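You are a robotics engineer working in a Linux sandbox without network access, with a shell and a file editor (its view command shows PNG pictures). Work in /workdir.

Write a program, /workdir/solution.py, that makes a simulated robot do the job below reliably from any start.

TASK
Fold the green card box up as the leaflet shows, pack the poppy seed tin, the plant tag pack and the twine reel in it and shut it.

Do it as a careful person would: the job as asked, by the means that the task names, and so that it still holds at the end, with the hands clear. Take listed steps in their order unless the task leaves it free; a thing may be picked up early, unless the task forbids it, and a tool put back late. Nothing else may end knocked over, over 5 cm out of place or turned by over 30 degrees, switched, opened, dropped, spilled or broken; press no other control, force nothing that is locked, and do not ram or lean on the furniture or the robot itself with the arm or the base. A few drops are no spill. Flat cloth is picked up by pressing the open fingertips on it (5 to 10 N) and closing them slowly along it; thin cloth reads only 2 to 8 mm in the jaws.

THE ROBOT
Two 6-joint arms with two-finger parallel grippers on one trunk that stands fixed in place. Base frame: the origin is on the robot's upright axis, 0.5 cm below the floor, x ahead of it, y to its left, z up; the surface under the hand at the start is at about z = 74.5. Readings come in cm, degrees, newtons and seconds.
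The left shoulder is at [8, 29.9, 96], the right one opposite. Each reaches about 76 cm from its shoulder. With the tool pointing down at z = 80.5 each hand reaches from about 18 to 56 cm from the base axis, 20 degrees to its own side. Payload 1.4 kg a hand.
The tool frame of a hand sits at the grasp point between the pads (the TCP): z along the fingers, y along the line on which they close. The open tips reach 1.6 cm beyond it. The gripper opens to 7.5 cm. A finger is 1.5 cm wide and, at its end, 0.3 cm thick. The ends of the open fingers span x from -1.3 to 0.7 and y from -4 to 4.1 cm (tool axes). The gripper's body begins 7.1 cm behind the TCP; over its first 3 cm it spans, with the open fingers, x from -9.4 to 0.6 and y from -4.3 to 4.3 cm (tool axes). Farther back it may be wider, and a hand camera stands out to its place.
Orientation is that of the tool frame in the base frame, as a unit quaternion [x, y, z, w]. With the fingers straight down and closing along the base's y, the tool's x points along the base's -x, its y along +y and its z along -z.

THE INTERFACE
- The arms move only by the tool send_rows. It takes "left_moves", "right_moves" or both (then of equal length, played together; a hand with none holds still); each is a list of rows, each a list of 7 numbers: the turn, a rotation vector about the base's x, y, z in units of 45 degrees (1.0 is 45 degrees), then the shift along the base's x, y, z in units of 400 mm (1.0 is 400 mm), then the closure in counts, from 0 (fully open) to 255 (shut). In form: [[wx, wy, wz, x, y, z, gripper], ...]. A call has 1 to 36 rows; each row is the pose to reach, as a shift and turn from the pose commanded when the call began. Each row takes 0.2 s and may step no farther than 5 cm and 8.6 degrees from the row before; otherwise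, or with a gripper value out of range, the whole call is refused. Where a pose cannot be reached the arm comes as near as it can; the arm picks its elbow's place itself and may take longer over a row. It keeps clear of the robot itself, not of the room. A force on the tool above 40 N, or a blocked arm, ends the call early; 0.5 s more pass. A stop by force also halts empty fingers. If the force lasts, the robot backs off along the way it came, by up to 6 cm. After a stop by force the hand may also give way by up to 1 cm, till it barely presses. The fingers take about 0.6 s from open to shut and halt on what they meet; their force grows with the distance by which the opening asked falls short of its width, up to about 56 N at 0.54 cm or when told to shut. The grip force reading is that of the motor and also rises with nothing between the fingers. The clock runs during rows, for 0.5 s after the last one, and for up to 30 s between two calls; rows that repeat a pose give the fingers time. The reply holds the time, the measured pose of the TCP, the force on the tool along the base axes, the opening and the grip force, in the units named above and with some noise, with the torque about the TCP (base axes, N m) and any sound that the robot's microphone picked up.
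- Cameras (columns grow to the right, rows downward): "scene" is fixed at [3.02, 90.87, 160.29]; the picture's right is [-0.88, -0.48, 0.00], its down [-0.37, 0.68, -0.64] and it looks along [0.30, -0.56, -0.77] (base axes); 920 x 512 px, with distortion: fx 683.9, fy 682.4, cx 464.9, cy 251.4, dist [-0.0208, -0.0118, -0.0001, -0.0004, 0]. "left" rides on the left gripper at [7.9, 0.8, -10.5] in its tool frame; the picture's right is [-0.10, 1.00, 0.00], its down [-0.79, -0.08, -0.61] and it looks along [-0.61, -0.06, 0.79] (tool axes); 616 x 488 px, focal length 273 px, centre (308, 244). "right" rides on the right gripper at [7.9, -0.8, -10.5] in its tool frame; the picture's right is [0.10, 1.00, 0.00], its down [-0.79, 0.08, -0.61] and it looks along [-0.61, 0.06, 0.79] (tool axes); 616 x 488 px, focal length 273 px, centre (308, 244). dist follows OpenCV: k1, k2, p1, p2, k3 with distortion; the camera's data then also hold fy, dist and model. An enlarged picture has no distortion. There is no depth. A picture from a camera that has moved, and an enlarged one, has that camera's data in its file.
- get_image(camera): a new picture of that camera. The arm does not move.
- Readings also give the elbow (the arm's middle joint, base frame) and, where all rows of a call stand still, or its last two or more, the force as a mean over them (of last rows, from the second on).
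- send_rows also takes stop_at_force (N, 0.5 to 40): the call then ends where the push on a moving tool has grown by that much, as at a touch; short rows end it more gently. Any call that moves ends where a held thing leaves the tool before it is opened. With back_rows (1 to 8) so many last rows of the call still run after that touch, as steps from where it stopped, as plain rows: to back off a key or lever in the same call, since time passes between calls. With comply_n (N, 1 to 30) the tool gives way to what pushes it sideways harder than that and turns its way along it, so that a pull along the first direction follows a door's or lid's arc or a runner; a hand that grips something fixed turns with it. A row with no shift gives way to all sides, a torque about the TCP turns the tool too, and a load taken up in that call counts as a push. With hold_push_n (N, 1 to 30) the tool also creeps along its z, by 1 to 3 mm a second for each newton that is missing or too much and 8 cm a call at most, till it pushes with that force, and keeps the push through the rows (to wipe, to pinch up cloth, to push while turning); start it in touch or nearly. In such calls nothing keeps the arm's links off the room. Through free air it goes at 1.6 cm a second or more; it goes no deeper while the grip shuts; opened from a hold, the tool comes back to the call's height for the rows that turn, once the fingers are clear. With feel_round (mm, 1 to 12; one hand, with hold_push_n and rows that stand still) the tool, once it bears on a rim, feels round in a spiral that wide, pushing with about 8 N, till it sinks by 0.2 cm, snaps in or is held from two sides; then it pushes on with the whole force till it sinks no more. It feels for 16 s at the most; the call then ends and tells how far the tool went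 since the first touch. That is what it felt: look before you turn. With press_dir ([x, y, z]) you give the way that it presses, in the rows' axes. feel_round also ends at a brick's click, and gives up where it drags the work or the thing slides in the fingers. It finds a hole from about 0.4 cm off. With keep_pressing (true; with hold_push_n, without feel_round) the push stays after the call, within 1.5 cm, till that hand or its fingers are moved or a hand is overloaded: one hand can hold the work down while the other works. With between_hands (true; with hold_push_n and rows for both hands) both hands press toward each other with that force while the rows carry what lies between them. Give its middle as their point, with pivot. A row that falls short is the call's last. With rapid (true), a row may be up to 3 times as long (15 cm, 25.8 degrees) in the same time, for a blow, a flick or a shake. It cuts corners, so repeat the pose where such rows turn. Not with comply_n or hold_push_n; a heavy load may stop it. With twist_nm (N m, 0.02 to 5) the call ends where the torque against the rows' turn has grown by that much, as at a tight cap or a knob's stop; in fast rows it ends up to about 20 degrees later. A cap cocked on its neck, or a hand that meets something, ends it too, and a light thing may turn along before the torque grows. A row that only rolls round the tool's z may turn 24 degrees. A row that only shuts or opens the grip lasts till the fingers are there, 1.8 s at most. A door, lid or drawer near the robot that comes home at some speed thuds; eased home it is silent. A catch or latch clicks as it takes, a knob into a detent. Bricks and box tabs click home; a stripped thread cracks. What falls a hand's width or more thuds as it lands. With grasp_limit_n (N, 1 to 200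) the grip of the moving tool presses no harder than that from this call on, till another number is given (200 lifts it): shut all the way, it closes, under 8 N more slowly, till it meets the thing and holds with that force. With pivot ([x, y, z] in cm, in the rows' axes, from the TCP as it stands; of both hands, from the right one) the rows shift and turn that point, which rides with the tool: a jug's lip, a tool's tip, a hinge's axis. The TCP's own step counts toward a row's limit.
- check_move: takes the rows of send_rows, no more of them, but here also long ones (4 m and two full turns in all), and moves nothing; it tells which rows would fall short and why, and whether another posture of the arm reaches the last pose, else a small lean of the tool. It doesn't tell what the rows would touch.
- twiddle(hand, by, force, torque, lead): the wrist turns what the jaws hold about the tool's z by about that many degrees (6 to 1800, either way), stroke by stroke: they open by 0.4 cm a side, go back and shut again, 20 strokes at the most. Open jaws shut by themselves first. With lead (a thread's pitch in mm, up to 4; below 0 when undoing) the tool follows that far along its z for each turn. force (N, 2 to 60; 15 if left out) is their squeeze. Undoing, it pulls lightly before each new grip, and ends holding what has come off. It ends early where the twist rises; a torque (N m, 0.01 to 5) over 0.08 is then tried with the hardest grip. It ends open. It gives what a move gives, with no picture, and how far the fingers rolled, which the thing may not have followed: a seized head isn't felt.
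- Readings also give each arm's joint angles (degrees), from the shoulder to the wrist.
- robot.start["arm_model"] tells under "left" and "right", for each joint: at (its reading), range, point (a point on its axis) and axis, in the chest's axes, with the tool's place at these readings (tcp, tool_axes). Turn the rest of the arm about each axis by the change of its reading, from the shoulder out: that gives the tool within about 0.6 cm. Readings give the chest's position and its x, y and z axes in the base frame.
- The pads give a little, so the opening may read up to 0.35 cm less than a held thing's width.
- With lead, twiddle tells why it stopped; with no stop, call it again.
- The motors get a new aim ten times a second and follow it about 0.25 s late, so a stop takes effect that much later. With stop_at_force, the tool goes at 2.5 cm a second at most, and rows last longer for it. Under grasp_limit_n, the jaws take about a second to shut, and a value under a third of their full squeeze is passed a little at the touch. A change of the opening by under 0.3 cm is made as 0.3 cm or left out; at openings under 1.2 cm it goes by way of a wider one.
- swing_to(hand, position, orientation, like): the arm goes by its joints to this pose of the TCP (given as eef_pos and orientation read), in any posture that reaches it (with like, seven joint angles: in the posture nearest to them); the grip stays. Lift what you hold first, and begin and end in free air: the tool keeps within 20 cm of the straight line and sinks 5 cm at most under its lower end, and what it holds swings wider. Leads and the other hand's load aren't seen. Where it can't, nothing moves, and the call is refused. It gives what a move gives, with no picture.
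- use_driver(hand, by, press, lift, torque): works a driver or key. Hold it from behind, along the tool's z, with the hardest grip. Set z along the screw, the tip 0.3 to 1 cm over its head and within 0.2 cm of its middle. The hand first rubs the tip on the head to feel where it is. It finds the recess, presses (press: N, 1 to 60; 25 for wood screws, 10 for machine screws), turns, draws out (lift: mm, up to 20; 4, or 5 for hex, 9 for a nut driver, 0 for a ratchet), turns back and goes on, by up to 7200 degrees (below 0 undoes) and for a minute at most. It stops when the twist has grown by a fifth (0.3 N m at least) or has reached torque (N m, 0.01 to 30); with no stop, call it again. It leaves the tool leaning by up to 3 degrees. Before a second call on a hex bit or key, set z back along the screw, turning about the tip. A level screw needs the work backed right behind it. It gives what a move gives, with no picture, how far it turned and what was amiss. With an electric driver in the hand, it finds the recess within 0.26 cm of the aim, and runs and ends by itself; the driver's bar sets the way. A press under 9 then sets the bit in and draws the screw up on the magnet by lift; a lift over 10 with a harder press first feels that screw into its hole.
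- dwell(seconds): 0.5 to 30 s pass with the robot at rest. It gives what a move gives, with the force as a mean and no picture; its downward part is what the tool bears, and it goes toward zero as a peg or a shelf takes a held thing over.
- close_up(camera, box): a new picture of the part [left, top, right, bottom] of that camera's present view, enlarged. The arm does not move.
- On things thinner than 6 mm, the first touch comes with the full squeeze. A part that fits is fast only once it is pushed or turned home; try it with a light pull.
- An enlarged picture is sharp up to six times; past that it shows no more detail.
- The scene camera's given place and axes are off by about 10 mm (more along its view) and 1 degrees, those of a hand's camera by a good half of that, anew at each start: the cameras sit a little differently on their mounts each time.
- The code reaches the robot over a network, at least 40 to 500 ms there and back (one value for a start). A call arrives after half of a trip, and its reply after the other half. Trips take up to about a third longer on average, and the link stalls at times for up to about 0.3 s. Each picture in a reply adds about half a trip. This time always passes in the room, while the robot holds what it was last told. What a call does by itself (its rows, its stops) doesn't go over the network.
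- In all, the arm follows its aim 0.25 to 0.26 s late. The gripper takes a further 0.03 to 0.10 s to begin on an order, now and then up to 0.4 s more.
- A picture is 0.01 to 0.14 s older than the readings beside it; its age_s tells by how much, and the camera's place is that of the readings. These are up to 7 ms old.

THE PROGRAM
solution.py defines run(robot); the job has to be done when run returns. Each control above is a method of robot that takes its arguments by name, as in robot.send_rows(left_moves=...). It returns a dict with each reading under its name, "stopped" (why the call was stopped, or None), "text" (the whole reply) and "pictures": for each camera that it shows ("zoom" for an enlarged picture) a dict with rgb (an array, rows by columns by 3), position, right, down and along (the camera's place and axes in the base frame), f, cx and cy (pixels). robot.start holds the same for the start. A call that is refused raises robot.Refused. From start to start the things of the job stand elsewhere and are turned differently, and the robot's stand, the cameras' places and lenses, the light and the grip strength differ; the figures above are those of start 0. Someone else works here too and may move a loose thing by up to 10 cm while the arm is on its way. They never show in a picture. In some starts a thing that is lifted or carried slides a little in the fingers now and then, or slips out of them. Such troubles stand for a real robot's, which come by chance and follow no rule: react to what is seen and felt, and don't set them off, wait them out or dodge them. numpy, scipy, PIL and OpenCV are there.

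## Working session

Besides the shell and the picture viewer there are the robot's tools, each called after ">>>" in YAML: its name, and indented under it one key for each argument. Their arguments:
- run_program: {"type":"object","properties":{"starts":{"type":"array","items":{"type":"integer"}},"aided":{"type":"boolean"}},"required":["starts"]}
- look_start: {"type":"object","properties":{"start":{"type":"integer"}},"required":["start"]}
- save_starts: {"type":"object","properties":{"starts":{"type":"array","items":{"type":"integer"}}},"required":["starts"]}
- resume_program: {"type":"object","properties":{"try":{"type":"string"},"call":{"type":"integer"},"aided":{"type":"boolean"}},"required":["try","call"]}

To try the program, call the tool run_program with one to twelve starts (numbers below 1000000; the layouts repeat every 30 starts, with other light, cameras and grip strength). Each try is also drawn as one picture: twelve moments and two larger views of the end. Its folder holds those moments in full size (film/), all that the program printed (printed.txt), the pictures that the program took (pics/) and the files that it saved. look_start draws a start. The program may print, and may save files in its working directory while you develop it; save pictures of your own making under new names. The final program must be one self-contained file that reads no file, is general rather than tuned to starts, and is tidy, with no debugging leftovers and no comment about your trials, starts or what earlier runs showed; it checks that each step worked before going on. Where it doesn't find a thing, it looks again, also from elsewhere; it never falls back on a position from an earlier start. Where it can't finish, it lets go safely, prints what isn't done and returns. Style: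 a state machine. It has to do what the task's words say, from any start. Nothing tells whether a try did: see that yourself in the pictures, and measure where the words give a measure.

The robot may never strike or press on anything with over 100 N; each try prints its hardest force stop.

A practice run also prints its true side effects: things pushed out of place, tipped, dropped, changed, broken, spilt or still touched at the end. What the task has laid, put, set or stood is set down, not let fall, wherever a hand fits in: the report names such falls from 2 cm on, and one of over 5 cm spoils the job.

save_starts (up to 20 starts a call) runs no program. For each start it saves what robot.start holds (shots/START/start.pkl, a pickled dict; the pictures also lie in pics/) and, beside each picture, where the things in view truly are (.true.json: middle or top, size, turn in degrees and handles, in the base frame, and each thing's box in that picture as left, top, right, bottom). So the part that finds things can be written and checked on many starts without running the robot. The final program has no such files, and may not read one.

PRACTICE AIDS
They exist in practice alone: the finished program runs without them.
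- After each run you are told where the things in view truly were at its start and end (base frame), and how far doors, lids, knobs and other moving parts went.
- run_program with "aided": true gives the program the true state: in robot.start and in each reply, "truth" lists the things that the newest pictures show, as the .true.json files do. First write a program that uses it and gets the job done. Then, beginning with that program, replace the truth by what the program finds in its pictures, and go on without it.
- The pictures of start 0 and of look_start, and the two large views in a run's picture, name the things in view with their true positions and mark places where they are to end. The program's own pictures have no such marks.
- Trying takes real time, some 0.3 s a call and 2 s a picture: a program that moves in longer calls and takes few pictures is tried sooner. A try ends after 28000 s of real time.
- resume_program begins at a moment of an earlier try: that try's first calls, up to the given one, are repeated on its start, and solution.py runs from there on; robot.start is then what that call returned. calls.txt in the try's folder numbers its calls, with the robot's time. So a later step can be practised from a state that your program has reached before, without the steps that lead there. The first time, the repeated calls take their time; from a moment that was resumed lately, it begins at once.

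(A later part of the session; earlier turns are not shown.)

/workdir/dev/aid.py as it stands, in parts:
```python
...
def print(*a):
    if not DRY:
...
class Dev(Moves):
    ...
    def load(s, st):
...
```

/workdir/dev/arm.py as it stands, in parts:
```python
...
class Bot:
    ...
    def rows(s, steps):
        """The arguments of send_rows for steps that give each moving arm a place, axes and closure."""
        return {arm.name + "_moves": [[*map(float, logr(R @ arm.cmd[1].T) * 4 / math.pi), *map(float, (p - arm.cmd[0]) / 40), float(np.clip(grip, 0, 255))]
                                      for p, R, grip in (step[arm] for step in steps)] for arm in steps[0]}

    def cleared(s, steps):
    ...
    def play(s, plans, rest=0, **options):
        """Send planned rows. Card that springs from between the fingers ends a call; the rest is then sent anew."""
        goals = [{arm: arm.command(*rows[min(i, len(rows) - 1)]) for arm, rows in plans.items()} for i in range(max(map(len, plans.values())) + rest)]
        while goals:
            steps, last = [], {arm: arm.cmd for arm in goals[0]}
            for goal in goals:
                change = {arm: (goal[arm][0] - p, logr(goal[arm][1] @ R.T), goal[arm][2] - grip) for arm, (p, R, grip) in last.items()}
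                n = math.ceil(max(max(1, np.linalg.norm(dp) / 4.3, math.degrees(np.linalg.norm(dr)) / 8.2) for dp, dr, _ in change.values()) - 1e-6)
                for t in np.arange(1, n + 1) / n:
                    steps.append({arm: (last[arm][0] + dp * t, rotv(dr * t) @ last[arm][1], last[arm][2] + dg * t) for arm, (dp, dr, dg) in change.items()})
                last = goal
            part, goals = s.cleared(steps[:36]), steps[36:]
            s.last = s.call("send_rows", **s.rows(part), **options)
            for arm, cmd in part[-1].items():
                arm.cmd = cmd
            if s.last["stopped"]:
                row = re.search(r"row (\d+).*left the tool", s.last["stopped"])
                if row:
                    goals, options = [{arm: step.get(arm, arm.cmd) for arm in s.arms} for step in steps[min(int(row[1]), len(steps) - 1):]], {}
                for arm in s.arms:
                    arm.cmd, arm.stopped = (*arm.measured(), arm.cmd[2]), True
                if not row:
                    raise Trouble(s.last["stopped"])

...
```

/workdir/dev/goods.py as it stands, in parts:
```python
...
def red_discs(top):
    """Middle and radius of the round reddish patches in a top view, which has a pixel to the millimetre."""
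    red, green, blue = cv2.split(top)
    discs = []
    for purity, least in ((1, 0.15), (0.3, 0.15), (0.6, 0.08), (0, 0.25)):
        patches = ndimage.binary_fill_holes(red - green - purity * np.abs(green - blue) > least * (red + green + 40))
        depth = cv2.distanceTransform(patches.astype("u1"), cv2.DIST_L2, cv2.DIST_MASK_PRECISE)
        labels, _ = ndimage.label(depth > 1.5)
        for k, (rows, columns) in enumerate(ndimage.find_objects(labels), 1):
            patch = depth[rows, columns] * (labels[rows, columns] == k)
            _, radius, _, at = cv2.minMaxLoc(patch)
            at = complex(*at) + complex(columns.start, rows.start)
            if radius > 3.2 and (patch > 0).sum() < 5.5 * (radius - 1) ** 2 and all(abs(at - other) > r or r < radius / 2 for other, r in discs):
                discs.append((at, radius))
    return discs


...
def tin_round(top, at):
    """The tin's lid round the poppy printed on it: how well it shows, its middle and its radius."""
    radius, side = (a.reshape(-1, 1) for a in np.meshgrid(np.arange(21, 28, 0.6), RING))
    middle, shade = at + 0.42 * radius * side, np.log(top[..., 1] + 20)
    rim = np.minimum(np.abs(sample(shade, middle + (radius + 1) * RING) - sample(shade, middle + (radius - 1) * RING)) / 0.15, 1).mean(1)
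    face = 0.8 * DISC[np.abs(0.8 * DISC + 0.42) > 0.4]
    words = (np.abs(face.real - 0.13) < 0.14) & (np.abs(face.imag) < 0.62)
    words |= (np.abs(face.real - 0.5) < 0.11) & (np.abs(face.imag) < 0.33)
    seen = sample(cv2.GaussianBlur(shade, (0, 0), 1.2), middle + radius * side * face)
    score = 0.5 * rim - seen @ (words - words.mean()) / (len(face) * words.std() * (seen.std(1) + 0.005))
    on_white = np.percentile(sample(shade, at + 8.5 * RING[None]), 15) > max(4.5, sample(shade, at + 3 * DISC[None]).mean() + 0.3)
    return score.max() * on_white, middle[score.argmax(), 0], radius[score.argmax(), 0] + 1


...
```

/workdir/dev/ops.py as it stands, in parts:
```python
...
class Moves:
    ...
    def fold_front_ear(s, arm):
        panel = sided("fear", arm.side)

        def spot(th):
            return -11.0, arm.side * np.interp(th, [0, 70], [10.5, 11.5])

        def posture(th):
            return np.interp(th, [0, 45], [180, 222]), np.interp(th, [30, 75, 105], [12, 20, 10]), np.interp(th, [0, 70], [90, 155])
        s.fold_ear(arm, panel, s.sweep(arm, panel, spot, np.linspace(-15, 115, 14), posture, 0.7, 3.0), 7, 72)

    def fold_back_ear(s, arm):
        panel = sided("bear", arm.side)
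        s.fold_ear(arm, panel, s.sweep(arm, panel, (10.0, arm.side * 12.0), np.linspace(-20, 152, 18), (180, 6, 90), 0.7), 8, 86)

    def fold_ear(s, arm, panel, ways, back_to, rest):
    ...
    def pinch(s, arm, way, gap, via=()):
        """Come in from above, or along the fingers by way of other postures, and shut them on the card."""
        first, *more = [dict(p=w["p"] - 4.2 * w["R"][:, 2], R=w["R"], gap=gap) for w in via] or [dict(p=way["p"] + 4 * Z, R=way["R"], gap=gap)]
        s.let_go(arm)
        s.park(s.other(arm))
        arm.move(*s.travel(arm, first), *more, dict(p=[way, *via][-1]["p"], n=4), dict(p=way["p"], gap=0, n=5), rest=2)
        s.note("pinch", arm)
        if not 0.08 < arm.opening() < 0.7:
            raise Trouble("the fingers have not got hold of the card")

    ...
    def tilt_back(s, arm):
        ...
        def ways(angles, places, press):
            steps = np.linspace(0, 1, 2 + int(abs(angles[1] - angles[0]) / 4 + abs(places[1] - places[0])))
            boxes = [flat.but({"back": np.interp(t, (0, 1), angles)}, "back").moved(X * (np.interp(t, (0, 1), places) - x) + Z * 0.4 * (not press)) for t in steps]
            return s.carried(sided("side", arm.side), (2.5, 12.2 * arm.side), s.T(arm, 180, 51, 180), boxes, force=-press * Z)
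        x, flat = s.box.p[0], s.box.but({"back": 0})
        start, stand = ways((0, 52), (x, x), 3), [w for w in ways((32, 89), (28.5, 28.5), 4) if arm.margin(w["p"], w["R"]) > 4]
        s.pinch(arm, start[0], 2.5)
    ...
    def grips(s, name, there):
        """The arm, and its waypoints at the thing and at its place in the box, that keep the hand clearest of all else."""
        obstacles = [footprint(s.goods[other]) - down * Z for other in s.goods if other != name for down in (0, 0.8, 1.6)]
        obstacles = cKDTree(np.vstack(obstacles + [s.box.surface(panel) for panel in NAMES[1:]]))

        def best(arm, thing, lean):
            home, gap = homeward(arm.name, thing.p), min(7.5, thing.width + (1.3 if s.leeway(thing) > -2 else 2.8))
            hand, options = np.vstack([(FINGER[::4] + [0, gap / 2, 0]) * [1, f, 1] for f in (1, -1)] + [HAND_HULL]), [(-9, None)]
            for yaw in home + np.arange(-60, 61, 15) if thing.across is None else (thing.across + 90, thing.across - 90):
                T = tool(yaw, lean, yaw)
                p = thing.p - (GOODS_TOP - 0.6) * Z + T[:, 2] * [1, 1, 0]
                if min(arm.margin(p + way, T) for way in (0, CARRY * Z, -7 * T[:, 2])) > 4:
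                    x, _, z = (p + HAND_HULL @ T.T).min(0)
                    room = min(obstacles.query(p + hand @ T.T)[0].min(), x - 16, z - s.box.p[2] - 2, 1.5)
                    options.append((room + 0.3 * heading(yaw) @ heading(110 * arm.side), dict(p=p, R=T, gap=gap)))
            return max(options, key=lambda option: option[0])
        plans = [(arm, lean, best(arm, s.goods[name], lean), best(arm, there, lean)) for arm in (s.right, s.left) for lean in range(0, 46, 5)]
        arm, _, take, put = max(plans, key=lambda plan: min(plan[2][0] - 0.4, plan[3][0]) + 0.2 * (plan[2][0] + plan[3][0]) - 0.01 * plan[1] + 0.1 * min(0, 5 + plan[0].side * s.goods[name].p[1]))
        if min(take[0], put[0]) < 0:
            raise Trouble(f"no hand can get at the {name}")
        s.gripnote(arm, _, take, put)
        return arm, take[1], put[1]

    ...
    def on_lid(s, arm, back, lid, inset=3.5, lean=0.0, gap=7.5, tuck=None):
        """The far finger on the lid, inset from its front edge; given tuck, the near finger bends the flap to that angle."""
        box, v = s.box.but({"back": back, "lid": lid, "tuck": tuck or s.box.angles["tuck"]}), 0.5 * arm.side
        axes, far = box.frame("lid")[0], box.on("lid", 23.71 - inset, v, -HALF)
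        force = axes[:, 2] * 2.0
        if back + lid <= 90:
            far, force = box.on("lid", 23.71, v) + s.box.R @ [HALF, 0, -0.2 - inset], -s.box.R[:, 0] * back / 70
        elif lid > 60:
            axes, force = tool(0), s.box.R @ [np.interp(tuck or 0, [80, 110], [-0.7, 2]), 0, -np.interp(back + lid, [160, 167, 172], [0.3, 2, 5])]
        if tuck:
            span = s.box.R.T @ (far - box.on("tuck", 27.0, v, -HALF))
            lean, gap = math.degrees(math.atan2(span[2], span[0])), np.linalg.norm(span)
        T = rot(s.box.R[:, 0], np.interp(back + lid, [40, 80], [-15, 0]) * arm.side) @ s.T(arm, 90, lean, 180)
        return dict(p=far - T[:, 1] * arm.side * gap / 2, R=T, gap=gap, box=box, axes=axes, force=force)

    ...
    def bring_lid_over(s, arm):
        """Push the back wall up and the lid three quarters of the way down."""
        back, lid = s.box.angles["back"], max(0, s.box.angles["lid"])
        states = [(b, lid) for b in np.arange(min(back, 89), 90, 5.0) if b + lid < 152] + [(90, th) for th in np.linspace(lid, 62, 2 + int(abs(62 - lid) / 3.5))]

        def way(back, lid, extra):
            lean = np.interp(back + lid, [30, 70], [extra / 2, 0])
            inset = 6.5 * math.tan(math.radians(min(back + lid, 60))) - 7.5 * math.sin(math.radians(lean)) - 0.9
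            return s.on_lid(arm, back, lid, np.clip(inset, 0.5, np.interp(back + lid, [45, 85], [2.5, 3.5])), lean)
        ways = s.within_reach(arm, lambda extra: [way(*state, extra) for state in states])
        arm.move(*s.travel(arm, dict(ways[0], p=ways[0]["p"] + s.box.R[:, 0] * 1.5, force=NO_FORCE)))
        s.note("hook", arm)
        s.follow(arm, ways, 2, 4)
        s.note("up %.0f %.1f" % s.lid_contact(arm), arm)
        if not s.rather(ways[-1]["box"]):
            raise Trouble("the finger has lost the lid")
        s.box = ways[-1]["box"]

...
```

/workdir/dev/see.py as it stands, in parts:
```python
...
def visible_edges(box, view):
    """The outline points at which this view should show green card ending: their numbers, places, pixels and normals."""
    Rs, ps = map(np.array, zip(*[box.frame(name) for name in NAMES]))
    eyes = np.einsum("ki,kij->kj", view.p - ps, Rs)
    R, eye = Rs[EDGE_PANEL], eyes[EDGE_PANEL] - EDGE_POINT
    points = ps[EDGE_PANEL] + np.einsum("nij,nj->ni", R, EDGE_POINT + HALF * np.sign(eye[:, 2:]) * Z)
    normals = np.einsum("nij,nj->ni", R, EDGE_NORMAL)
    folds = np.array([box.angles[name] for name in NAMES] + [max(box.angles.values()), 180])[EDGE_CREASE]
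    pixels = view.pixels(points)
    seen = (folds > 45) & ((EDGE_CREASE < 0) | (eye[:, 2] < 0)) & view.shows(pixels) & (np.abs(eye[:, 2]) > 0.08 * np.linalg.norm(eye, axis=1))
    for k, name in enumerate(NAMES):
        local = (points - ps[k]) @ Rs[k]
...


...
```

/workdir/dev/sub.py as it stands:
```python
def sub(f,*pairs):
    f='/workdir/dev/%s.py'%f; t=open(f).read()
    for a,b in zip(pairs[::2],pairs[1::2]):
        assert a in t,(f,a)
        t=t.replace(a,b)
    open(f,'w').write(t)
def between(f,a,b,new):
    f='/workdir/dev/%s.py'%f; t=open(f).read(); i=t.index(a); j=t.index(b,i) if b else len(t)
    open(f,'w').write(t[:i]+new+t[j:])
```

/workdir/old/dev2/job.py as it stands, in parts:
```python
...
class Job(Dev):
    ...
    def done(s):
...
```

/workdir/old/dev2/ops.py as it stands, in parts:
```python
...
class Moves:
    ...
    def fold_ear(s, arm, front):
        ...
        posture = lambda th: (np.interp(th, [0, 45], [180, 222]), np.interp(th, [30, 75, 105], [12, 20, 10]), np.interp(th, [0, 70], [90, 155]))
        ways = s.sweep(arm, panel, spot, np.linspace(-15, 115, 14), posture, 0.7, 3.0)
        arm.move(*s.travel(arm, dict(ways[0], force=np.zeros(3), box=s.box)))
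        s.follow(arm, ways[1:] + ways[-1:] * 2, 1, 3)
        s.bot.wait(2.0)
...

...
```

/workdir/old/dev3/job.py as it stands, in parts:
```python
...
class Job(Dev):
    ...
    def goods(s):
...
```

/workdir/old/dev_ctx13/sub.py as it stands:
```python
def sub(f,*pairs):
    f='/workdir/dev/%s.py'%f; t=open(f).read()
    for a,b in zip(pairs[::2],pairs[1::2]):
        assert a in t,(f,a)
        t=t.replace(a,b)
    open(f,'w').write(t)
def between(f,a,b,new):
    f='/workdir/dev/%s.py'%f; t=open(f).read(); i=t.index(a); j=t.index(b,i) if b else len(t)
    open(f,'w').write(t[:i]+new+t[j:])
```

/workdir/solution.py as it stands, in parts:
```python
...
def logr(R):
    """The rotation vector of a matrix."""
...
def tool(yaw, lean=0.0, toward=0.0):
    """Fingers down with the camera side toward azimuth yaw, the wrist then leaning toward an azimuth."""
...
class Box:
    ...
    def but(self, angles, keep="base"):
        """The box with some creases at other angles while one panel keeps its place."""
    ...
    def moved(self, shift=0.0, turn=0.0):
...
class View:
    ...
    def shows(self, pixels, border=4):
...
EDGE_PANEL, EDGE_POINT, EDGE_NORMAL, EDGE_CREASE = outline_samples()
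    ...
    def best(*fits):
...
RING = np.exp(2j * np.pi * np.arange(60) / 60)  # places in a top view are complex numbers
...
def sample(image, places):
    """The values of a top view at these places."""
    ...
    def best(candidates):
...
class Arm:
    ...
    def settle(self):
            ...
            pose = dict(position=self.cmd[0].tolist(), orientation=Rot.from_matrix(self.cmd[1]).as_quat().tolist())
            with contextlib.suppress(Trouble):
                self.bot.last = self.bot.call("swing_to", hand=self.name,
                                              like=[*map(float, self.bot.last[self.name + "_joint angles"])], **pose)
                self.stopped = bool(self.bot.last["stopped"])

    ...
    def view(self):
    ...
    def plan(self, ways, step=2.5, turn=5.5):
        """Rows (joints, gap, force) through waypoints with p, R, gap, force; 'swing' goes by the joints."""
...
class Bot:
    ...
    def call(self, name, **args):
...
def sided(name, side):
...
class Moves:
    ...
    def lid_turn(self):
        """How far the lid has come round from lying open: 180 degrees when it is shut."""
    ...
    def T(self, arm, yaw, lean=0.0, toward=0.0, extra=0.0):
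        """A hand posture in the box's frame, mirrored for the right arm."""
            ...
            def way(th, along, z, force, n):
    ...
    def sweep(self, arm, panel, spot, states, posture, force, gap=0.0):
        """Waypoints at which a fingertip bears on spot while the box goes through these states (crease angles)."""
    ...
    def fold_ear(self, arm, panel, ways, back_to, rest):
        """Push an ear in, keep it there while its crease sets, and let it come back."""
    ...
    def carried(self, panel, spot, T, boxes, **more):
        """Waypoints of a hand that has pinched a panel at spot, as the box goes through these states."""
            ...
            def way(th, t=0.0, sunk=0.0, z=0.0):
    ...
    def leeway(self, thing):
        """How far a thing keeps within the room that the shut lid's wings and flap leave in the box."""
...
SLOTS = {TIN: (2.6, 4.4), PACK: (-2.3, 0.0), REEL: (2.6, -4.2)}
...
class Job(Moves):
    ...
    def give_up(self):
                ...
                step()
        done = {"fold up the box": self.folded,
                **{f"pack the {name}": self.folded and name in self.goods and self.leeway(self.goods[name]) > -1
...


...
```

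```bash
cd /workdir; CHEAT=1 python3 mk.py fin >/dev/null; OMP_NUM_THREADS=1 python3 dev/dryall.py 0 25 2>&1 | cut -c1-200 > /tmp/dry_before.txt; cat > /tmp/e.py <<'E'
from sub import *
sub('see','''    seen = (folds > 45) & ((EDGE_CREASE < 0) | (eye[:, 2] < 0)) & view.shows(pixels) & (np.abs(eye[:, 2]) > 0.08 * np.linalg.norm(eye, axis=1))
''','''    facing = np.abs(eye[:, 2]) > 0.08 * np.linalg.norm(eye, axis=1)
    seen = (folds > 45) & ((EDGE_CREASE < 0) | (eye[:, 2] < 0)) & view.shows(pixels) & facing
''')
sub('goods','''            if radius > 3.2 and (patch > 0).sum() < 5.5 * (radius - 1) ** 2 and all(abs(at - other) > r or r < radius / 2 for other, r in discs):
''','''            new = all(abs(at - other) > r or r < radius / 2 for other, r in discs)
            if new and radius > 3.2 and (patch > 0).sum() < 5.5 * (radius - 1) ** 2:
''','''    rim = np.minimum(np.abs(sample(shade, middle + (radius + 1) * RING) - sample(shade, middle + (radius - 1) * RING)) / 0.15, 1).mean(1)
''','''    outer, inner = (sample(shade, middle + (radius + out) * RING) for out in (1, -1))
    rim = np.minimum(np.abs(outer - inner) / 0.15, 1).mean(1)
''')
sub('arm','''            with contextlib.suppress(Trouble):
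                s.bot.last = s.bot.call("swing_to", hand=s.name, like=[*map(float, s.bot.last[s.name + "_joint angles"])], **pose)
''','''            joints = [*map(float, s.bot.last[s.name + "_joint angles"])]
            with contextlib.suppress(Trouble):
                s.bot.last = s.bot.call("swing_to", hand=s.name, like=joints, **pose)
''','''        return {arm.name + "_moves": [[*map(float, logr(R @ arm.cmd[1].T) * 4 / math.pi), *map(float, (p - arm.cmd[0]) / 40), float(np.clip(grip, 0, 255))]
                                      for p, R, grip in (step[arm] for step in steps)] for arm in steps[0]}
''','''        def row(arm, p, R, grip):
            return np.r_[logr(R @ arm.cmd[1].T) * 4 / math.pi, (p - arm.cmd[0]) / 40, np.clip(grip, 0, 255)].tolist()
        return {arm.name + "_moves": [row(arm, *step[arm]) for step in steps] for arm in steps[0]}
''','''                    goals, options = [{arm: step.get(arm, arm.cmd) for arm in s.arms} for step in steps[min(int(row[1]), len(steps) - 1):]], {}
''','''                    undone = steps[min(int(row[1]), len(steps) - 1):]
                    goals, options = [{arm: step.get(arm, arm.cmd) for arm in s.arms} for step in undone], {}
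''')
sub('ops','''            return np.interp(th, [0, 45], [180, 222]), np.interp(th, [30, 75, 105], [12, 20, 10]), np.interp(th, [0, 70], [90, 155])
''','''            yaw, toward = np.interp(th, [0, 45], [180, 222]), np.interp(th, [0, 70], [90, 155])
            return yaw, np.interp(th, [30, 75, 105], [12, 20, 10]), toward
''','''        s.fold_ear(arm, panel, s.sweep(arm, panel, (10.0, arm.side * 12.0), np.linspace(-20, 152, 18), (180, 6, 90), 0.7), 8, 86)
''','''        ways = s.sweep(arm, panel, (10.0, arm.side * 12.0), np.linspace(-20, 152, 18), (180, 6, 90), 0.7)
        s.fold_ear(arm, panel, ways, 8, 86)
''','''        s.fold_ear(arm, panel, s.sweep(arm, panel, spot, np.linspace(-15, 115, 14), posture, 0.7, 3.0), 7, 72)
''','''        ways = s.sweep(arm, panel, spot, np.linspace(-15, 115, 14), posture, 0.7, 3.0)
        s.fold_ear(arm, panel, ways, 7, 72)
''','''        first, *more = [dict(p=w["p"] - 4.2 * w["R"][:, 2], R=w["R"], gap=gap) for w in via] or [dict(p=way["p"] + 4 * Z, R=way["R"], gap=gap)]
''','''        above = dict(p=way["p"] + 4 * Z, R=way["R"], gap=gap)
        first, *more = [dict(p=w["p"] - 4.2 * w["R"][:, 2], R=w["R"], gap=gap) for w in via] or [above]
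''','''            boxes = [flat.but({"back": np.interp(t, (0, 1), angles)}, "back").moved(X * (np.interp(t, (0, 1), places) - x) + Z * 0.4 * (not press)) for t in steps]
            return s.carried(sided("side", arm.side), (2.5, 12.2 * arm.side), s.T(arm, 180, 51, 180), boxes, force=-press * Z)
        x, flat = s.box.p[0], s.box.but({"back": 0})
''','''            tipped = [flat.but({"back": th}, "back") for th in np.interp(steps, (0, 1), angles)]
            shifts = [X * (place - x) + Z * 0.4 * (not press) for place in np.interp(steps, (0, 1), places)]
            boxes = [box.moved(shift) for box, shift in zip(tipped, shifts)]
            return s.carried(panel, (2.5, 12.2 * arm.side), s.T(arm, 180, 51, 180), boxes, force=-press * Z)
        panel, x, flat = sided("side", arm.side), s.box.p[0], s.box.but({"back": 0})
''','''        plans = [(arm, lean, best(arm, s.goods[name], lean), best(arm, there, lean)) for arm in (s.right, s.left) for lean in range(0, 46, 5)]
        arm, _, take, put = max(plans, key=lambda plan: min(plan[2][0] - 0.4, plan[3][0]) + 0.2 * (plan[2][0] + plan[3][0]) - 0.01 * plan[1] + 0.1 * min(0, 5 + plan[0].side * s.goods[name].p[1]))
''','''
        def merit(arm, lean, take, put):
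            far_side = min(0, 5 + arm.side * s.goods[name].p[1])
            return min(take[0] - 0.4, put[0]) + 0.2 * (take[0] + put[0]) - 0.01 * lean + 0.1 * far_side
        plans = [(arm, lean, best(arm, s.goods[name], lean), best(arm, there, lean)) for arm in (s.right, s.left) for lean in range(0, 46, 5)]
        arm, _, take, put = max(plans, key=lambda plan: merit(*plan))
''','''            axes, force = tool(0), s.box.R @ [np.interp(tuck or 0, [80, 110], [-0.7, 2]), 0, -np.interp(back + lid, [160, 167, 172], [0.3, 2, 5])]
''','''            ahead, down = np.interp(tuck or 0, [80, 110], [-0.7, 2]), np.interp(back + lid, [160, 167, 172], [0.3, 2, 5])
            axes, force = tool(0), s.box.R @ [ahead, 0, -down]
''','''        states = [(b, lid) for b in np.arange(min(back, 89), 90, 5.0) if b + lid < 152] + [(90, th) for th in np.linspace(lid, 62, 2 + int(abs(62 - lid) / 3.5))]
''','''        states = [(b, lid) for b in np.arange(min(back, 89), 90, 5.0) if b + lid < 152]
        states += [(90, th) for th in np.linspace(lid, 62, 2 + int(abs(62 - lid) / 3.5))]
''')
between('job','        done = {"fold up the box"',None,'''        done = {"fold up the box": s.folded}
        for name in SLOTS:
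            done[f"pack the {name}"] = s.folded and name in s.goods and s.leeway(s.goods[name]) > -1
        done["shut the box"] = s.folded and s.lid_turn() > 175
        print("Not done:", ", ".join(step for step in done if not done[step]) or "draw the hands away")
''')
E
cd dev; PYTHONPATH=. python3 /tmp/e.py; cd ..; CHEAT=1 python3 mk.py fin >/dev/null; OMP_NUM_THREADS=1 python3 dev/dryall.py 0 25 2>&1 | cut -c1-200 > /tmp/dry_after.txt; diff /tmp/dry_before.txt /tmp/dry_after.txt && echo same; head -20 /tmp/dry_after.txt; python3 fin.py 1; grep -n "^ *#\|  # " solution.py | cut -c1-170
```

```text
same
place_blank r/tray 0:1.4
right_wing l/plate 25:1.4,0:1.4
pack_tin l/tray 25:-1.1,0:-1.1
pack_tags l/tray 25:-1.0,0:-1.0
pack_reel l/tray 25:-0.9,0:-0.9
shut_lid l/ik 0:0.9
1744 lines; undefined set() set() unused {'_', 'run'}

LONG

60:# ---------------------------------------------------------------- the arms' geometry
119:# ---------------------------------------------------------------- the box
120:# Its frame: u from the front wall toward the lid, v to the left, z up. "+" marks a left panel and "-" a right one;
121:# "fear" and "bear" are the front and back ears, "tuck" is the lid's flap.
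123:HALF = 0.15  # half the card's thickness
142:# name: parent, a point of the crease, its axis, outline (counter-clockwise, in the flat blank)
219:# ---------------------------------------------------------------- seeing the box
221:HELD, FREE, UNKNOWN = (0.2, 0.2, 0.01, 1), (2, 2, 0.01, 5), (3, 3, 1, 10)  # how far the box may be off: x, y, z, turn
237:        if card.sum() > 2000:  # take out the camera's colour cast
451:# ---------------------------------------------------------------- seeing the goods
454:GOODS_TOP = 2.05  # above the middle of the card that lies on the table
455:Thing = collections.namedtuple("Thing", "p width across")  # across: the heading of the pack's width; None for a round thing
456:RING = np.exp(2j * np.pi * np.arange(60) / 60)  # places in a top view are complex numbers
533:    half = reach + 5.5  # a thing that the top view's border cuts would be misplaced
562:# ---------------------------------------------------------------- driving the arms
564:TIP = np.array([0.15, 0.0, 1.55])  # between the fingers' ends, in the tool's frame; all ways are planned for this point
565:TIP_MARKS = np.array([[0.68, -3.85, 1.52], [0.68, 3.85, 1.52]])  # the corners of the open fingers that the camera sees
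566:LAG = np.array([0.2, 1.2, 0.8, 0.7, 0.65, 0.85])  # degrees by which friction holds each joint back
568:STIFF = np.array([73.0, 73, 73, 9.1, 9.1, 9.1])  # N m per radian
569:CAM_R = {hand: rot(Z, 90 + 5.585 * side) @ rot(X, -37.75) for hand, side in SIDE.items()}  # the hand camera in the tool's frame
585:HAND_HULL = np.vstack([np.mgrid[-9.4:0.7:1.25, -4.3:4.4:1.07, -7.1:-7].reshape(3, -1).T,  # the gripper's body and its camera
602:        self.off, self.mount = np.zeros(6), np.zeros(6)  # errors of the joint readings and of the camera's mount
769:# ---------------------------------------------------------------- calibrating the arms on the flat blank
798:# ---------------------------------------------------------------- handling the box and the goods
801:TABLE_HEIGHT = 74.5  # roughly; the cameras measure it
802:CARRY = 6.3  # height at which goods go over the wall
803:SIGHT = np.array([-0.28, 0.0, 0.96])  # a hand camera's free line of sight past the fingers
825:        self.shapes = []  # other crease angles that the box may have just now
1121:            # A wall that has sprung back keeps its bends: the near finger stands it up, then the far one steps on the inner wall.
1185:        u, lean = (-2, 20) if self.lid_turn() > 60 else (0, 0)  # keep clear of an upright lid
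1280:        confirmed = None  # the thing, if a look from elsewhere finds it where the close one did not
1303:        # The fingers close in above the tray's rim and stay off its floor, so that they don't drag it along.
1443:# ---------------------------------------------------------------- the job
1467:    # getting ready
1531:    # folding, in the leaflet's order
1647:    # packing
1678:    # shutting
1703:    # troubles and the end
```

```bash
cd /workdir; python3 - <<'E'
import json,glob,collections
S=collections.defaultdict(set)
for f in glob.glob('shots/*/pics/000_scene.true.json'):
    for t in json.load(open(f))['things']: S[t['name']].add(tuple(t.get('size',())))
for k,v in S.items(): print(k,len(v),sorted(v)[0],sorted(v)[-1])
E
head -5 solution.py; grep -c RESUME solution.py
```

```text
green card box 1 (19.3, 13.3, 0.3) (19.3, 13.3, 0.3)
poppy seed tin 18 (4.4, 4.4, 1.8) (5.2, 5.2, 2.0)
green card box inside 1 (16.6, 9.6) (16.6, 9.6)
plant tag pack 20 (6.9, 3.1, 1.9) (8.1, 3.7, 1.7)
twine reel 22 (4.1, 4.1, 1.9) (4.8, 4.8, 1.9)
moisture meter 12 (21.7, 4.4, 2.2) (25.4, 5.2, 1.9)
green card box inner wall 1 () ()
green card box wall top 1 () ()
green card box left front ear 1 () ()
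green card box front wall 1 () ()
seedling tray 8 (14.2, 19.8, 6.3) (16.6, 23.1, 7.4)
green card box left side 1 () ()
green card box right front ear 1 () ()
green card box right side 1 () ()
green card box left back ear 1 () ()
green card box back wall 1 () ()
goods tray 24 (11.2, 25.4, 1.1) (12.9, 24.5, 1.3)
green card box right back ear 1 () ()
green card box right lid wing 1 () ()
copper watering jug 1 (14.9, 10.0, 12.5) (14.9, 10.0, 12.5)
green card box left lid wing 1 () ()
green card box lid 1 () ()
"""Fold the green card box up as its leaflet shows, pack the three goods in it and shut it.

The hands' cameras keep a hinged model of the box up to date, and all ways are planned on that model.
The class Job, at the end, holds the states. Lengths are in cm, angles in degrees, forces in newtons.
"""
0
```

>>> run_program:
  starts: [115,108,109,110,111,112,113,114,118,120,121,122]

```text
start 115: the program ran to its end; ended at 1230 s after 986 calls; force stops 0; side effects: swap tray was pushed out of place; picture: runs/101_start115/film.png
truly, at the start (base frame, cm): green card box middle [32.9, 21.2, 75.0], turned -85.0 degrees; poppy seed tin middle [25.6, -5.5, 76.1], turned -85.0 degrees; green card box inside top [33.1, 21.3, 75.1], turned -85.0 degrees; plant tag pack middle [33.6, -4.8, 76.1], turned -81.0 degrees; twine reel middle [41.6, -4.1, 76.3], turned -85.0 degrees; goods tray middle [33.6, -4.8, 75.5], turned -85.0 degrees; green card box right front ear middle [24.7, 8.5, 75.0], turned to -0.0 degrees (shut 90.0, open 0.0); green card box front wall middle [23.9, 20.5, 75.0], turned to -0.0 degrees (shut 90.0, open 0.0); green card box wall top middle [21.2, 20.2, 75.0], turned to -0.0 degrees (shut 90.0, open 0.0); green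 card box right side middle [33.9, 9.3, 75.0], turned to 0.0 degrees (shut 90.0, open 0.0); green card box inner wall middle [18.6, 20.0, 75.0], turned to 0.0 degrees (shut 90.0, open 0.0); green card box back wall middle [41.9, 22.0, 75.0], turned to -0.0 degrees (shut 90.0, open 0.0); green card box left front ear middle [22.7, 32.4, 75.0], turned to -0.0 degrees (shut 90.0, open 0.0); green card box left side middle [31.9, 33.2, 75.0], turned to 0.0 degrees (shut 90.0, open 0.0); green card box right back ear middle [42.9, 10.1, 75.0], turned to 0.0 degrees (shut 90.0, open 0.0); green card box left back ear middle [40.8, 34.0, 75.0], turned to 0.0 degrees (shut 90.0, open 0.0)
truly, at the end (base frame, cm): green card box middle [34.4, 16.8, 75.0], turned -92.0 degrees; green card box inside top [34.6, 16.7, 75.1], turned -92.0 degrees; twine reel middle [54.5, 27.3, 76.3], turned -21.0 degrees; green card box left side middle [34.8, 26.3, 77.4], turned to 91.3 degrees (shut 90.0, open 0.0); moisture meter middle [20.2, -58.9, 91.8], turned 95.0 degrees; green card box wall top middle [28.1, 17.0, 79.7], turned to 91.1 degrees (shut 90.0, open 0.0); green card box left back ear middle [41.0, 23.5, 77.3], turned to 89.2 degrees (shut 90.0, open 0.0); green card box front wall middle [27.7, 17.0, 77.4], turned to 89.4 degrees (shut 90.0, open 0.0); green card box left lid wing middle [49.6, 25.3, 82.8], turned to 94.2 degrees (shut 90.0, open 0.0); green card box back wall middle [43.0, 16.5, 76.4], turned to 35.4 degrees (shut 90.0, open 0.0); green card box lid middle [50.0, 16.2, 81.2], turned to -0.9 degrees (shut 90.0, open 0.0); green card box lid flap middle [54.3, 16.1, 86.5], turned to 76.8 degrees (shut 90.0, open 0.0); green card box right back ear middle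 [40.6, 9.5, 77.3], turned to 87.3 degrees (shut 90.0, open 0.0); green card box right side middle [34.1, 7.1, 77.4], turned to 89.9 degrees (shut 90.0, open 0.0); green card box right lid wing middle [48.9, 7.1, 82.8], turned to 91.7 degrees (shut 90.0, open 0.0); seedling tray middle [47.5, -60.8, 94.5], turned 95.0 degrees
truly, parts that move: green card box right front ear turns from 90 (shut) to 0 (open) degrees: -0 at the start, -11.7 to 110 on the way, 89.6 at the end; green card box front wall turns from 90 (shut) to 0 (open) degrees: -0 at the start, -0 to 90.6 on the way, 89.4 at the end; green card box wall top turns from 90 (shut) to 0 (open) degrees: -0 at the start, -0 to 98.2 on the way, 91.1 at the end; green card box right side turns from 90 (shut) to 0 (open) degrees: 0 at the start, 0 to 140.1 on the way, 89.9 at the end; green card box inner wall turns from 90 (shut) to 0 (open) degrees: 0 at the start, 0 to 109.5 on the way, 88 at the end; green card box back wall turns from 90 (shut) to 0 (open) degrees: -0 at the start, -0.7 to 80.2 on the way, 35.4 at the end; green card box left front ear turns from 90 (shut) to 0 (open) degrees: -0 at the start, -16.3 to 128.5 on the way, 89.6 at the end; green card box left side turns from 90 (shut) to 0 (open) degrees: 0 at the start, 0 to 142 on the way, 91.3 at the end
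pack_tin: a finger has come down on the poppy seed tin
pack_tin: a finger has come down on the poppy seed tin
pack_tin: a finger has come down on the poppy seed tin
pack_tin: the poppy seed tin is not to be seen
pack_tin: the poppy seed tin is not to be seen
pack_tin: the poppy seed tin is not to be seen
Not done: pack the plant tag pack, pack the twine reel, shut the box

start 108: the program ran to its end; ended at 1159 s after 763 calls; force stops 0; side effects: none; picture: runs/101_start108/film.png
truly, at the start (base frame, cm): green card box middle [41.2, 8.8, 75.0], turned -92.0 degrees; poppy seed tin middle [31.7, -19.6, 76.2], turned -86.0 degrees; green card box inside top [41.4, 8.8, 75.2], turned -92.0 degrees; plant tag pack middle [39.7, -19.0, 76.3], turned -82.0 degrees; twine reel middle [47.7, -18.4, 76.3], turned -86.0 degrees; green card box front wall middle [32.2, 9.1, 75.0], turned to -0.0 degrees (shut 90.0, open 0.0); green card box wall top middle [29.5, 9.2, 75.0], turned to -0.0 degrees (shut 90.0, open 0.0); green card box inner wall middle [26.8, 9.3, 75.0], turned to 0.0 degrees (shut 90.0, open 0.0); green card box right front ear middle [31.6, -2.9, 75.0], turned to -0.0 degrees (shut 90.0, open 0.0); green card box left front ear middle [32.3, 21.1, 75.0], turned to -0.0 degrees (shut 90.0, open 0.0); green card box right side middle [40.8, -3.2, 75.0], turned to 0.0 degrees (shut 90.0, open 0.0); goods tray middle [39.7, -19.0, 75.5], turned -86.0 degrees; green card box left side middle [41.6, 20.8, 75.0], turned to 0.0 degrees (shut 90.0, open 0.0); green card box back wall middle [50.2, 8.5, 75.0], turned to -0.0 degrees (shut 90.0, open 0.0); green card box right back ear middle [49.8, -3.5, 75.0], turned to 0.0 degrees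 (shut 90.0, open 0.0); green card box left back ear middle [50.5, 20.5, 75.0], turned to 0.0 degrees (shut 90.0, open 0.0)
truly, at the end (base frame, cm): green card box inside top [39.1, 11.7, 75.2], turned -90.0 degrees; green card box left side middle [38.9, 21.3, 77.4], turned to 91.5 degrees (shut 90.0, open 0.0); green card box left lid wing middle [39.4, 20.8, 77.7], turned to 92.9 degrees (shut 90.0, open 0.0); green card box wall top middle [32.5, 11.7, 79.7], turned to 93.5 degrees (shut 90.0, open 0.0); goods tray middle [40.7, -19.0, 75.5], turned -86.0 degrees; green card box front wall middle [32.2, 11.7, 77.4], turned to 89.4 degrees (shut 90.0, open 0.0); green card box inner wall middle [32.9, 11.7, 77.4], turned to 85.6 degrees (shut 90.0, open 0.0); green card box lid middle [39.6, 11.7, 79.4], turned to 95.5 degrees (shut 90.0, open 0.0); green card box lid flap middle [33.4, 11.7, 77.2], turned to 84.1 degrees (shut 90.0, open 0.0); green card box back wall middle [45.7, 11.7, 77.4], turned to 87.5 degrees (shut 90.0, open 0.0); green card box right lid wing middle [39.4, 2.5, 77.7], turned to 90.2 degrees (shut 90.0, open 0.0); green card box right side middle [38.9, 2.0, 77.4], turned to 89.8 degrees (shut 90.0, open 0.0); seed box leaflet middle [72.1, 42.7, 88.2], turned -66.0 degrees
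truly, parts that move: green card box front wall turns from 90 (shut) to 0 (open) degrees: -0 at the start, -0 to 90.7 on the way, 89.4 at the end; green card box wall top turns from 90 (shut) to 0 (open) degrees: -0 at the start, -0 to 98.2 on the way, 93.5 at the end; green card box inner wall turns from 90 (shut) to 0 (open) degrees: 0 at the start, 0 to 108.6 on the way, 85.6 at the end; green card box right front ear turns from 90 (shut) to 0 (open) degrees: -0 at the start, -11.1 to 117.3 on the way, 89.6 at the end; green card box left front ear turns from 90 (shut) to 0 (open) degrees: -0 at the start, -13.4 to 120.8 on the way, 89.6 at the end; green card box right side turns from 90 (shut) to 0 (open) degrees: 0 at the start, 0 to 139.8 on the way, 89.8 at the end; green card box left side turns from 90 (shut) to 0 (open) degrees: 0 at the start, 0 to 140.9 on the way, 91.5 at the end; green card box back wall turns from 90 (shut) to 0 (open) degrees: -0 at the start, -0.9 to 90.6 on the way, 87.5 at the end

start 109: the program ran to its end; ended at 1006 s after 769 calls; force stops 0; side effects: none; picture: runs/101_start109/film.png
truly, at the start (base frame, cm): green card box middle [34.8, 25.5, 74.8], turned -97.0 degrees; poppy seed tin middle [22.7, -3.3, 76.0], turned -85.0 degrees; green card box inside top [35.0, 25.5, 74.9], turned -97.0 degrees; plant tag pack middle [31.1, -2.6, 75.9], turned -81.0 degrees; twine reel middle [39.6, -1.8, 76.0], turned -85.0 degrees; goods tray middle [31.1, -2.6, 75.2], turned -85.0 degrees; green card box front wall middle [25.9, 26.6, 74.8], turned to -0.0 degrees (shut 90.0, open 0.0); green card box wall top middle [23.2, 26.9, 74.8], turned to -0.0 degrees (shut 90.0, open 0.0); green card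 box inner wall middle [20.6, 27.2, 74.8], turned to 0.0 degrees (shut 90.0, open 0.0); green card box left front ear middle [27.1, 38.5, 74.8], turned to -0.0 degrees (shut 90.0, open 0.0); green card box right front ear middle [24.2, 14.7, 74.8], turned to -0.0 degrees (shut 90.0, open 0.0); green card box right side middle [33.4, 13.6, 74.8], turned to 0.0 degrees (shut 90.0, open 0.0); green card box left side middle [36.3, 37.4, 74.8], turned to 0.0 degrees (shut 90.0, open 0.0); green card box back wall middle [43.8, 24.4, 74.8], turned to -0.0 degrees (shut 90.0, open 0.0); green card box right back ear middle [42.3, 12.5, 74.8], turned to 0.0 degrees (shut 90.0, open 0.0); green card box left back ear middle [45.2, 36.4, 74.8], turned to 0.0 degrees (shut 90.0, open 0.0)
truly, at the end (base frame, cm): moisture meter middle [20.1, -56.2, 91.7], turned 95.0 degrees; green card box left side middle [38.1, 27.7, 77.1], turned to 90.1 degrees (shut 90.0, open 0.0); green card box left lid wing middle [38.6, 27.2, 77.4], turned to 93.2 degrees (shut 90.0, open 0.0); green card box wall top middle [31.9, 18.0, 79.5], turned to 82.9 degrees (shut 90.0, open 0.0); green card box lid middle [38.9, 18.1, 79.1], turned to 95.5 degrees (shut 90.0, open 0.0); green card box inner wall middle [32.2, 18.0, 77.2], turned to 96.2 degrees (shut 90.0, open 0.0); green card box front wall middle [31.5, 18.0, 77.1], turned to 89.4 degrees (shut 90.0, open 0.0); green card box lid flap middle [32.7, 18.0, 76.9], turned to 84.1 degrees (shut 90.0, open 0.0); green card box back wall middle [45.0, 18.2, 77.1], turned to 87.5 degrees (shut 90.0, open 0.0); seedling tray middle [47.3, -58.2, 94.3], turned 95.0 degrees; green card box right side middle [38.4, 8.4, 77.1], turned to 89.8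 degrees (shut 90.0, open 0.0); goods tray middle [35.0, -1.6, 75.2], turned -84.0 degrees; seed box leaflet middle [57.6, 63.8, 87.9], turned -93.0 degrees
truly, parts that move: green card box front wall turns from 90 (shut) to 0 (open) degrees: -0 at the start, -0 to 90.6 on the way, 89.4 at the end; green card box wall top turns from 90 (shut) to 0 (open) degrees: -0 at the start, -0 to 98.3 on the way, 82.9 at the end; green card box inner wall turns from 90 (shut) to 0 (open) degrees: 0 at the start, 0 to 109.1 on the way, 96.2 at the end; green card box left front ear turns from 90 (shut) to 0 (open) degrees: -0 at the start, -13 to 127.7 on the way, 89.6 at the end; green card box right front ear turns from 90 (shut) to 0 (open) degrees: -0 at the start, -8.6 to 111.9 on the way, 89.6 at the end; green card box right side turns from 90 (shut) to 0 (open) degrees: 0 at the start, 0 to 138.6 on the way, 89.8 at the end; green card box left side turns from 90 (shut) to 0 (open) degrees: 0 at the start, 0 to 140.7 on the way, 90.1 at the end; green card box back wall turns from 90 (shut) to 0 (open) degrees: -0 at the start, -0.8 to 90.5 on the way, 87.5 at the end
pack_reel: the fingers have not got hold of the twine reel

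start 110: the program ran to its end; ended at 1108 s after 730 calls; force stops 0; side effects: none; picture: runs/101_start110/film.png
truly, at the start (base frame, cm): green card box middle [42.8, 18.7, 73.5], turned -98.0 degrees; poppy seed tin middle [27.1, -8.0, 74.7], turned -91.0 degrees; green card box inside top [43.0, 18.6, 73.7], turned -98.0 degrees; plant tag pack middle [35.6, -8.2, 74.6], turned -87.0 degrees; twine reel middle [44.1, -8.4, 74.8], turned -91.0 degrees; green card box front wall middle [33.9, 19.9, 73.5], turned to -0.0 degrees (shut 90.0, open 0.0); green card box wall top middle [31.2, 20.3, 73.5], turned to -0.0 degrees (shut 90.0, open 0.0); green card box inner wall middle [28.6, 20.6, 73.5], turned to 0.0 degrees (shut 90.0, open 0.0); green card box left front ear middle [35.3, 31.8, 73.5], turned to -0.0 degrees (shut 90.0, open 0.0); goods tray middle [35.6, -8.2, 74.0], turned -91.0 degrees; green card box right front ear middle [32.0, 8.0, 73.5], turned to -0.0 degrees (shut 90.0, open 0.0); green card box left side middle [44.4, 30.6, 73.5], turned to 0.0 degrees (shut 90.0, open 0.0); green card box right side middle [41.2, 6.8, 73.5], turned to 0.0 degrees (shut 90.0, open 0.0); green card box back wall middle [51.7, 17.4, 73.5], turned to -0.0 degrees (shut 90.0, open 0.0); green card box left back ear middle [53.3, 29.3, 73.5], turned to 0.0 degrees (shut 90.0, open 0.0); green card box right back ear middle [50.1, 5.5, 73.5], turned to 0.0 degrees (shut 90.0, open 0.0)
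truly, at the end (base frame, cm): green card box left side middle [39.3, 21.6, 75.9], turned to 91.3 degrees (shut 90.0, open 0.0); green card box left lid wing middle [39.8, 21.1, 76.1], turned to 93.0 degrees (shut 90.0, open 0.0); moisture meter middle [16.3, -60.5, 90.4], turned 89.0 degrees; green card box wall top middle [32.7, 12.1, 78.2], turned to 88.6 degrees (shut 90.0, open 0.0); green card box front wall middle [32.4, 12.1, 75.9], turned to 89.4 degrees (shut 90.0, open 0.0); green card box lid middle [39.8, 12.0, 77.9], turned to 95.5 degrees (shut 90.0, open 0.0); green card box lid flap middle [33.6, 12.1, 75.6], turned to 84.1 degrees (shut 90.0, open 0.0); green card box back wall middle [45.9, 11.9, 75.9], turned to 87.5 degrees (shut 90.0, open 0.0); goods tray middle [35.6, -8.2, 74.0], turned -91.0 degrees; seedling tray middle [43.2, -65.4, 92.7], turned 89.0 degrees; seed box leaflet middle [56.2, 53.8, 86.6], turned -98.0 degrees; green card box right side middle [38.9, 2.3, 75.9], turned to 89.8 degrees (shut 90.0, open 0.0)
truly, parts that move: green card box front wall turns from 90 (shut) to 0 (open) degrees: -0 at the start, -0 to 90.6 on the way, 89.4 at the end; green card box wall top turns from 90 (shut) to 0 (open) degrees: -0 at the start, -0 to 98.3 on the way, 88.6 at the end; green card box inner wall turns from 90 (shut) to 0 (open) degrees: 0 at the start, 0 to 109.6 on the way, 90.5 at the end; green card box left front ear turns from 90 (shut) to 0 (open) degrees: -0 at the start, -16 to 130.8 on the way, 89.6 at the end; green card box right front ear turns from 90 (shut) to 0 (open) degrees: -0 at the start, -11.8 to 115.4 on the way, 89.6 at the end; green card box left side turns from 90 (shut) to 0 (open) degrees: 0 at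 the start, 0 to 141.8 on the way, 91.3 at the end; green card box right side turns from 90 (shut) to 0 (open) degrees: 0 at the start, 0 to 140.1 on the way, 89.8 at the end; green card box back wall turns from 90 (shut) to 0 (open) degrees: -0 at the start, -0.9 to 90.5 on the way, 87.5 at the end

start 111: the program ran to its end; ended at 1047 s after 751 calls; force stops 0; side effects: none; picture: runs/101_start111/film.png
truly, at the start (base frame, cm): green card box middle [43.7, 16.5, 74.0], turned -91.0 degrees; poppy seed tin middle [30.1, -10.3, 75.3], turned -90.0 degrees; green card box inside top [43.9, 16.5, 74.2], turned -91.0 degrees; plant tag pack middle [38.7, -10.3, 75.1], turned -86.0 degrees; twine reel middle [47.2, -10.3, 75.2], turned -90.0 degrees; green card box front wall middle [34.7, 16.7, 74.0], turned to -0.0 degrees (shut 90.0, open 0.0); green card box wall top middle [32.0, 16.7, 74.0], turned to -0.0 degrees (shut 90.0, open 0.0); green card box inner wall middle [29.4, 16.7, 74.0], turned to 0.0 degrees (shut 90.0, open 0.0); goods tray middle [38.7, -10.3, 74.4], turned -90.0 degrees; green card box left front ear middle [34.7, 28.7, 74.0], turned to -0.0 degrees (shut 90.0, open 0.0); green card box left side middle [43.9, 28.5, 74.0], turned to 0.0 degrees (shut 90.0, open 0.0); green card box right front ear middle [34.3, 4.7, 74.0], turned to -0.0 degrees (shut 90.0, open 0.0); green card box right side middle [43.6, 4.5, 74.0], turned to 0.0 degrees (shut 90.0, open 0.0); green card box back wall middle [52.8, 16.4, 74.0], turned to -0.0 degrees (shut 90.0, open 0.0); green card box left back ear middle [52.9, 28.4, 74.0], turned to 0.0 degrees (shut 90.0, open 0.0); green card box right back ear middle [52.6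, 4.4, 74.0], turned to 0.0 degrees (shut 90.0, open 0.0)
truly, at the end (base frame, cm): green card box inside top [37.9, 11.6, 74.2], turned -90.0 degrees; green card box left side middle [37.7, 21.2, 76.4], turned to 91.0 degrees (shut 90.0, open 0.0); green card box left lid wing middle [38.2, 20.7, 76.6], turned to 92.9 degrees (shut 90.0, open 0.0); moisture meter middle [20.8, -63.1, 90.9], turned 90.0 degrees; green card box wall top middle [31.4, 11.5, 78.7], turned to 93.3 degrees (shut 90.0, open 0.0); green card box lid middle [38.5, 11.6, 78.4], turned to 95.5 degrees (shut 90.0, open 0.0); green card box front wall middle [31.1, 11.5, 76.4], turned to 89.4 degrees (shut 90.0, open 0.0); green card box inner wall middle [31.8, 11.5, 76.4], turned to 85.8 degrees (shut 90.0, open 0.0); green card box lid flap middle [32.2, 11.5, 76.2], turned to 84.1 degrees (shut 90.0, open 0.0); green card box back wall middle [44.5, 11.6, 76.4], turned to 87.5 degrees (shut 90.0, open 0.0); goods tray middle [39.0, -10.3, 74.4], turned -90.0 degrees; green card box right side middle [37.8, 1.9, 76.4], turned to 89.8 degrees (shut 90.0, open 0.0); seedling tray middle [47.8, -67.3, 93.5], turned 90.0 degrees; seed box leaflet middle [65.5, 54.0, 87.1], turned -88.0 degrees
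truly, parts that move: green card box front wall turns from 90 (shut) to 0 (open) degrees: -0 at the start, -0 to 90.6 on the way, 89.4 at the end; green card box wall top turns from 90 (shut) to 0 (open) degrees: -0 at the start, -0 to 98.2 on the way, 93.3 at the end; green card box inner wall turns from 90 (shut) to 0 (open) degrees: 0 at the start, 0 to 110.4 on the way, 85.8 at the end; green card box left front ear turns from 90 (shut) to 0 (open) degrees: -0 at the start, -14.2 to 130.2 on the way, 89.6 at the end; green card box left side turns from 90 (shut) to 0 (open) degrees: 0 at the start, 0 to 141.3 on the way, 91 at the end; green card box right front ear turns from 90 (shut) to 0 (open) degrees: -0 at the start, -15.4 to 116.3 on the way, 89.6 at the end; green card box right side turns from 90 (shut) to 0 (open) degrees: 0 at the start, 0 to 141.8 on the way, 89.8 at the end; green card box back wall turns from 90 (shut) to 0 (open) degrees: -0 at the start, -0.7 to 90.6 on the way, 87.5 at the end

start 112: the program ran to its end; ended at 887 s after 647 calls; force stops 2, the hardest at 40 N; side effects: none; picture: runs/101_start112/film.png
truly, at the start (base frame, cm): green card box middle [42.4, 11.8, 74.7], turned -115.0 degrees; poppy seed tin middle [26.2, -16.3, 76.0], turned -92.0 degrees; green card box inside top [42.5, 11.7, 74.9], turned -115.0 degrees; plant tag pack middle [35.3, -16.5, 75.9], turned -88.0 degrees; twine reel middle [44.4, -16.8, 76.0], turned -92.0 degrees; green card box right front ear middle [28.9, 4.9, 74.7], turned to -0.0 degrees (shut 90.0, open 0.0); green card box front wall middle [34.2, 15.7, 74.7], turned to -0.0 degrees (shut 90.0, open 0.0); green card box right side middle [37.2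, 0.9, 74.7], turned to 0.0 degrees (shut 90.0, open 0.0); green card box wall top middle [31.8, 16.8, 74.7], turned to -0.0 degrees (shut 90.0, open 0.0); goods tray middle [35.3, -16.5, 75.2], turned -92.0 degrees; green card box inner wall middle [29.4, 17.9, 74.7], turned to 0.0 degrees (shut 90.0, open 0.0); green card box right back ear middle [45.4, -2.9, 74.7], turned to 0.0 degrees (shut 90.0, open 0.0); green card box back wall middle [50.5, 8.0, 74.7], turned to -0.0 degrees (shut 90.0, open 0.0); green card box left front ear middle [39.2, 26.6, 74.7], turned to -0.0 degrees (shut 90.0, open 0.0); green card box left side middle [47.5, 22.7, 74.7], turned to 0.0 degrees (shut 90.0, open 0.0); green card box right lid wing middle [53.8, -5.7, 74.7], turned to 0.0 degrees (shut 90.0, open 0.0)
truly, at the end (base frame, cm): green card box middle [43.4, 1.6, 74.7], turned -82.0 degrees; poppy seed tin middle [26.2, -16.3, 76.0], turned -92.0 degrees; green card box inside top [43.5, 1.6, 74.9], turned -82.0 degrees; plant tag pack middle [35.3, -16.5, 75.9], turned -88.0 degrees; twine reel middle [44.4, -16.8, 76.0], turned -92.0 degrees; goods tray middle [35.3, -16.5, 75.2], turned -92.0 degrees; green card box left side middle [42.0, 11.5, 77.1], turned to 82.9 degrees (shut 90.0, open 0.0); green card box left front ear middle [36.1, 7.7, 77.4], turned to 88.1 degrees (shut 90.0, open 0.0); green card box right front ear middle [38.0, -6.2, 77.4], turned to 88.2 degrees (shut 90.0, open 0.0); green card box right side middle [44.7, -8.2, 77.1], turned to 82.9 degrees (shut 90.0, open 0.0); moisture meter middle [15.8, -68.8, 91.6], turned 88.0 degrees; green card box left back ear middle [50.9, 12.6, 77.1], turned to 1.1 degrees (shut 90.0, open 0.0);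 green card box wall top middle [35.4, 0.5, 79.5], turned to 41.4 degrees (shut 90.0, open 0.0); green card box inner wall middle [37.8, 0.9, 79.9], turned to 66.3 degrees (shut 90.0, open 0.0); green card box front wall middle [36.0, 0.6, 77.0], turned to 71.1 degrees (shut 90.0, open 0.0); green card box right back ear middle [53.6, -7.0, 77.1], turned to -0.5 degrees (shut 90.0, open 0.0)
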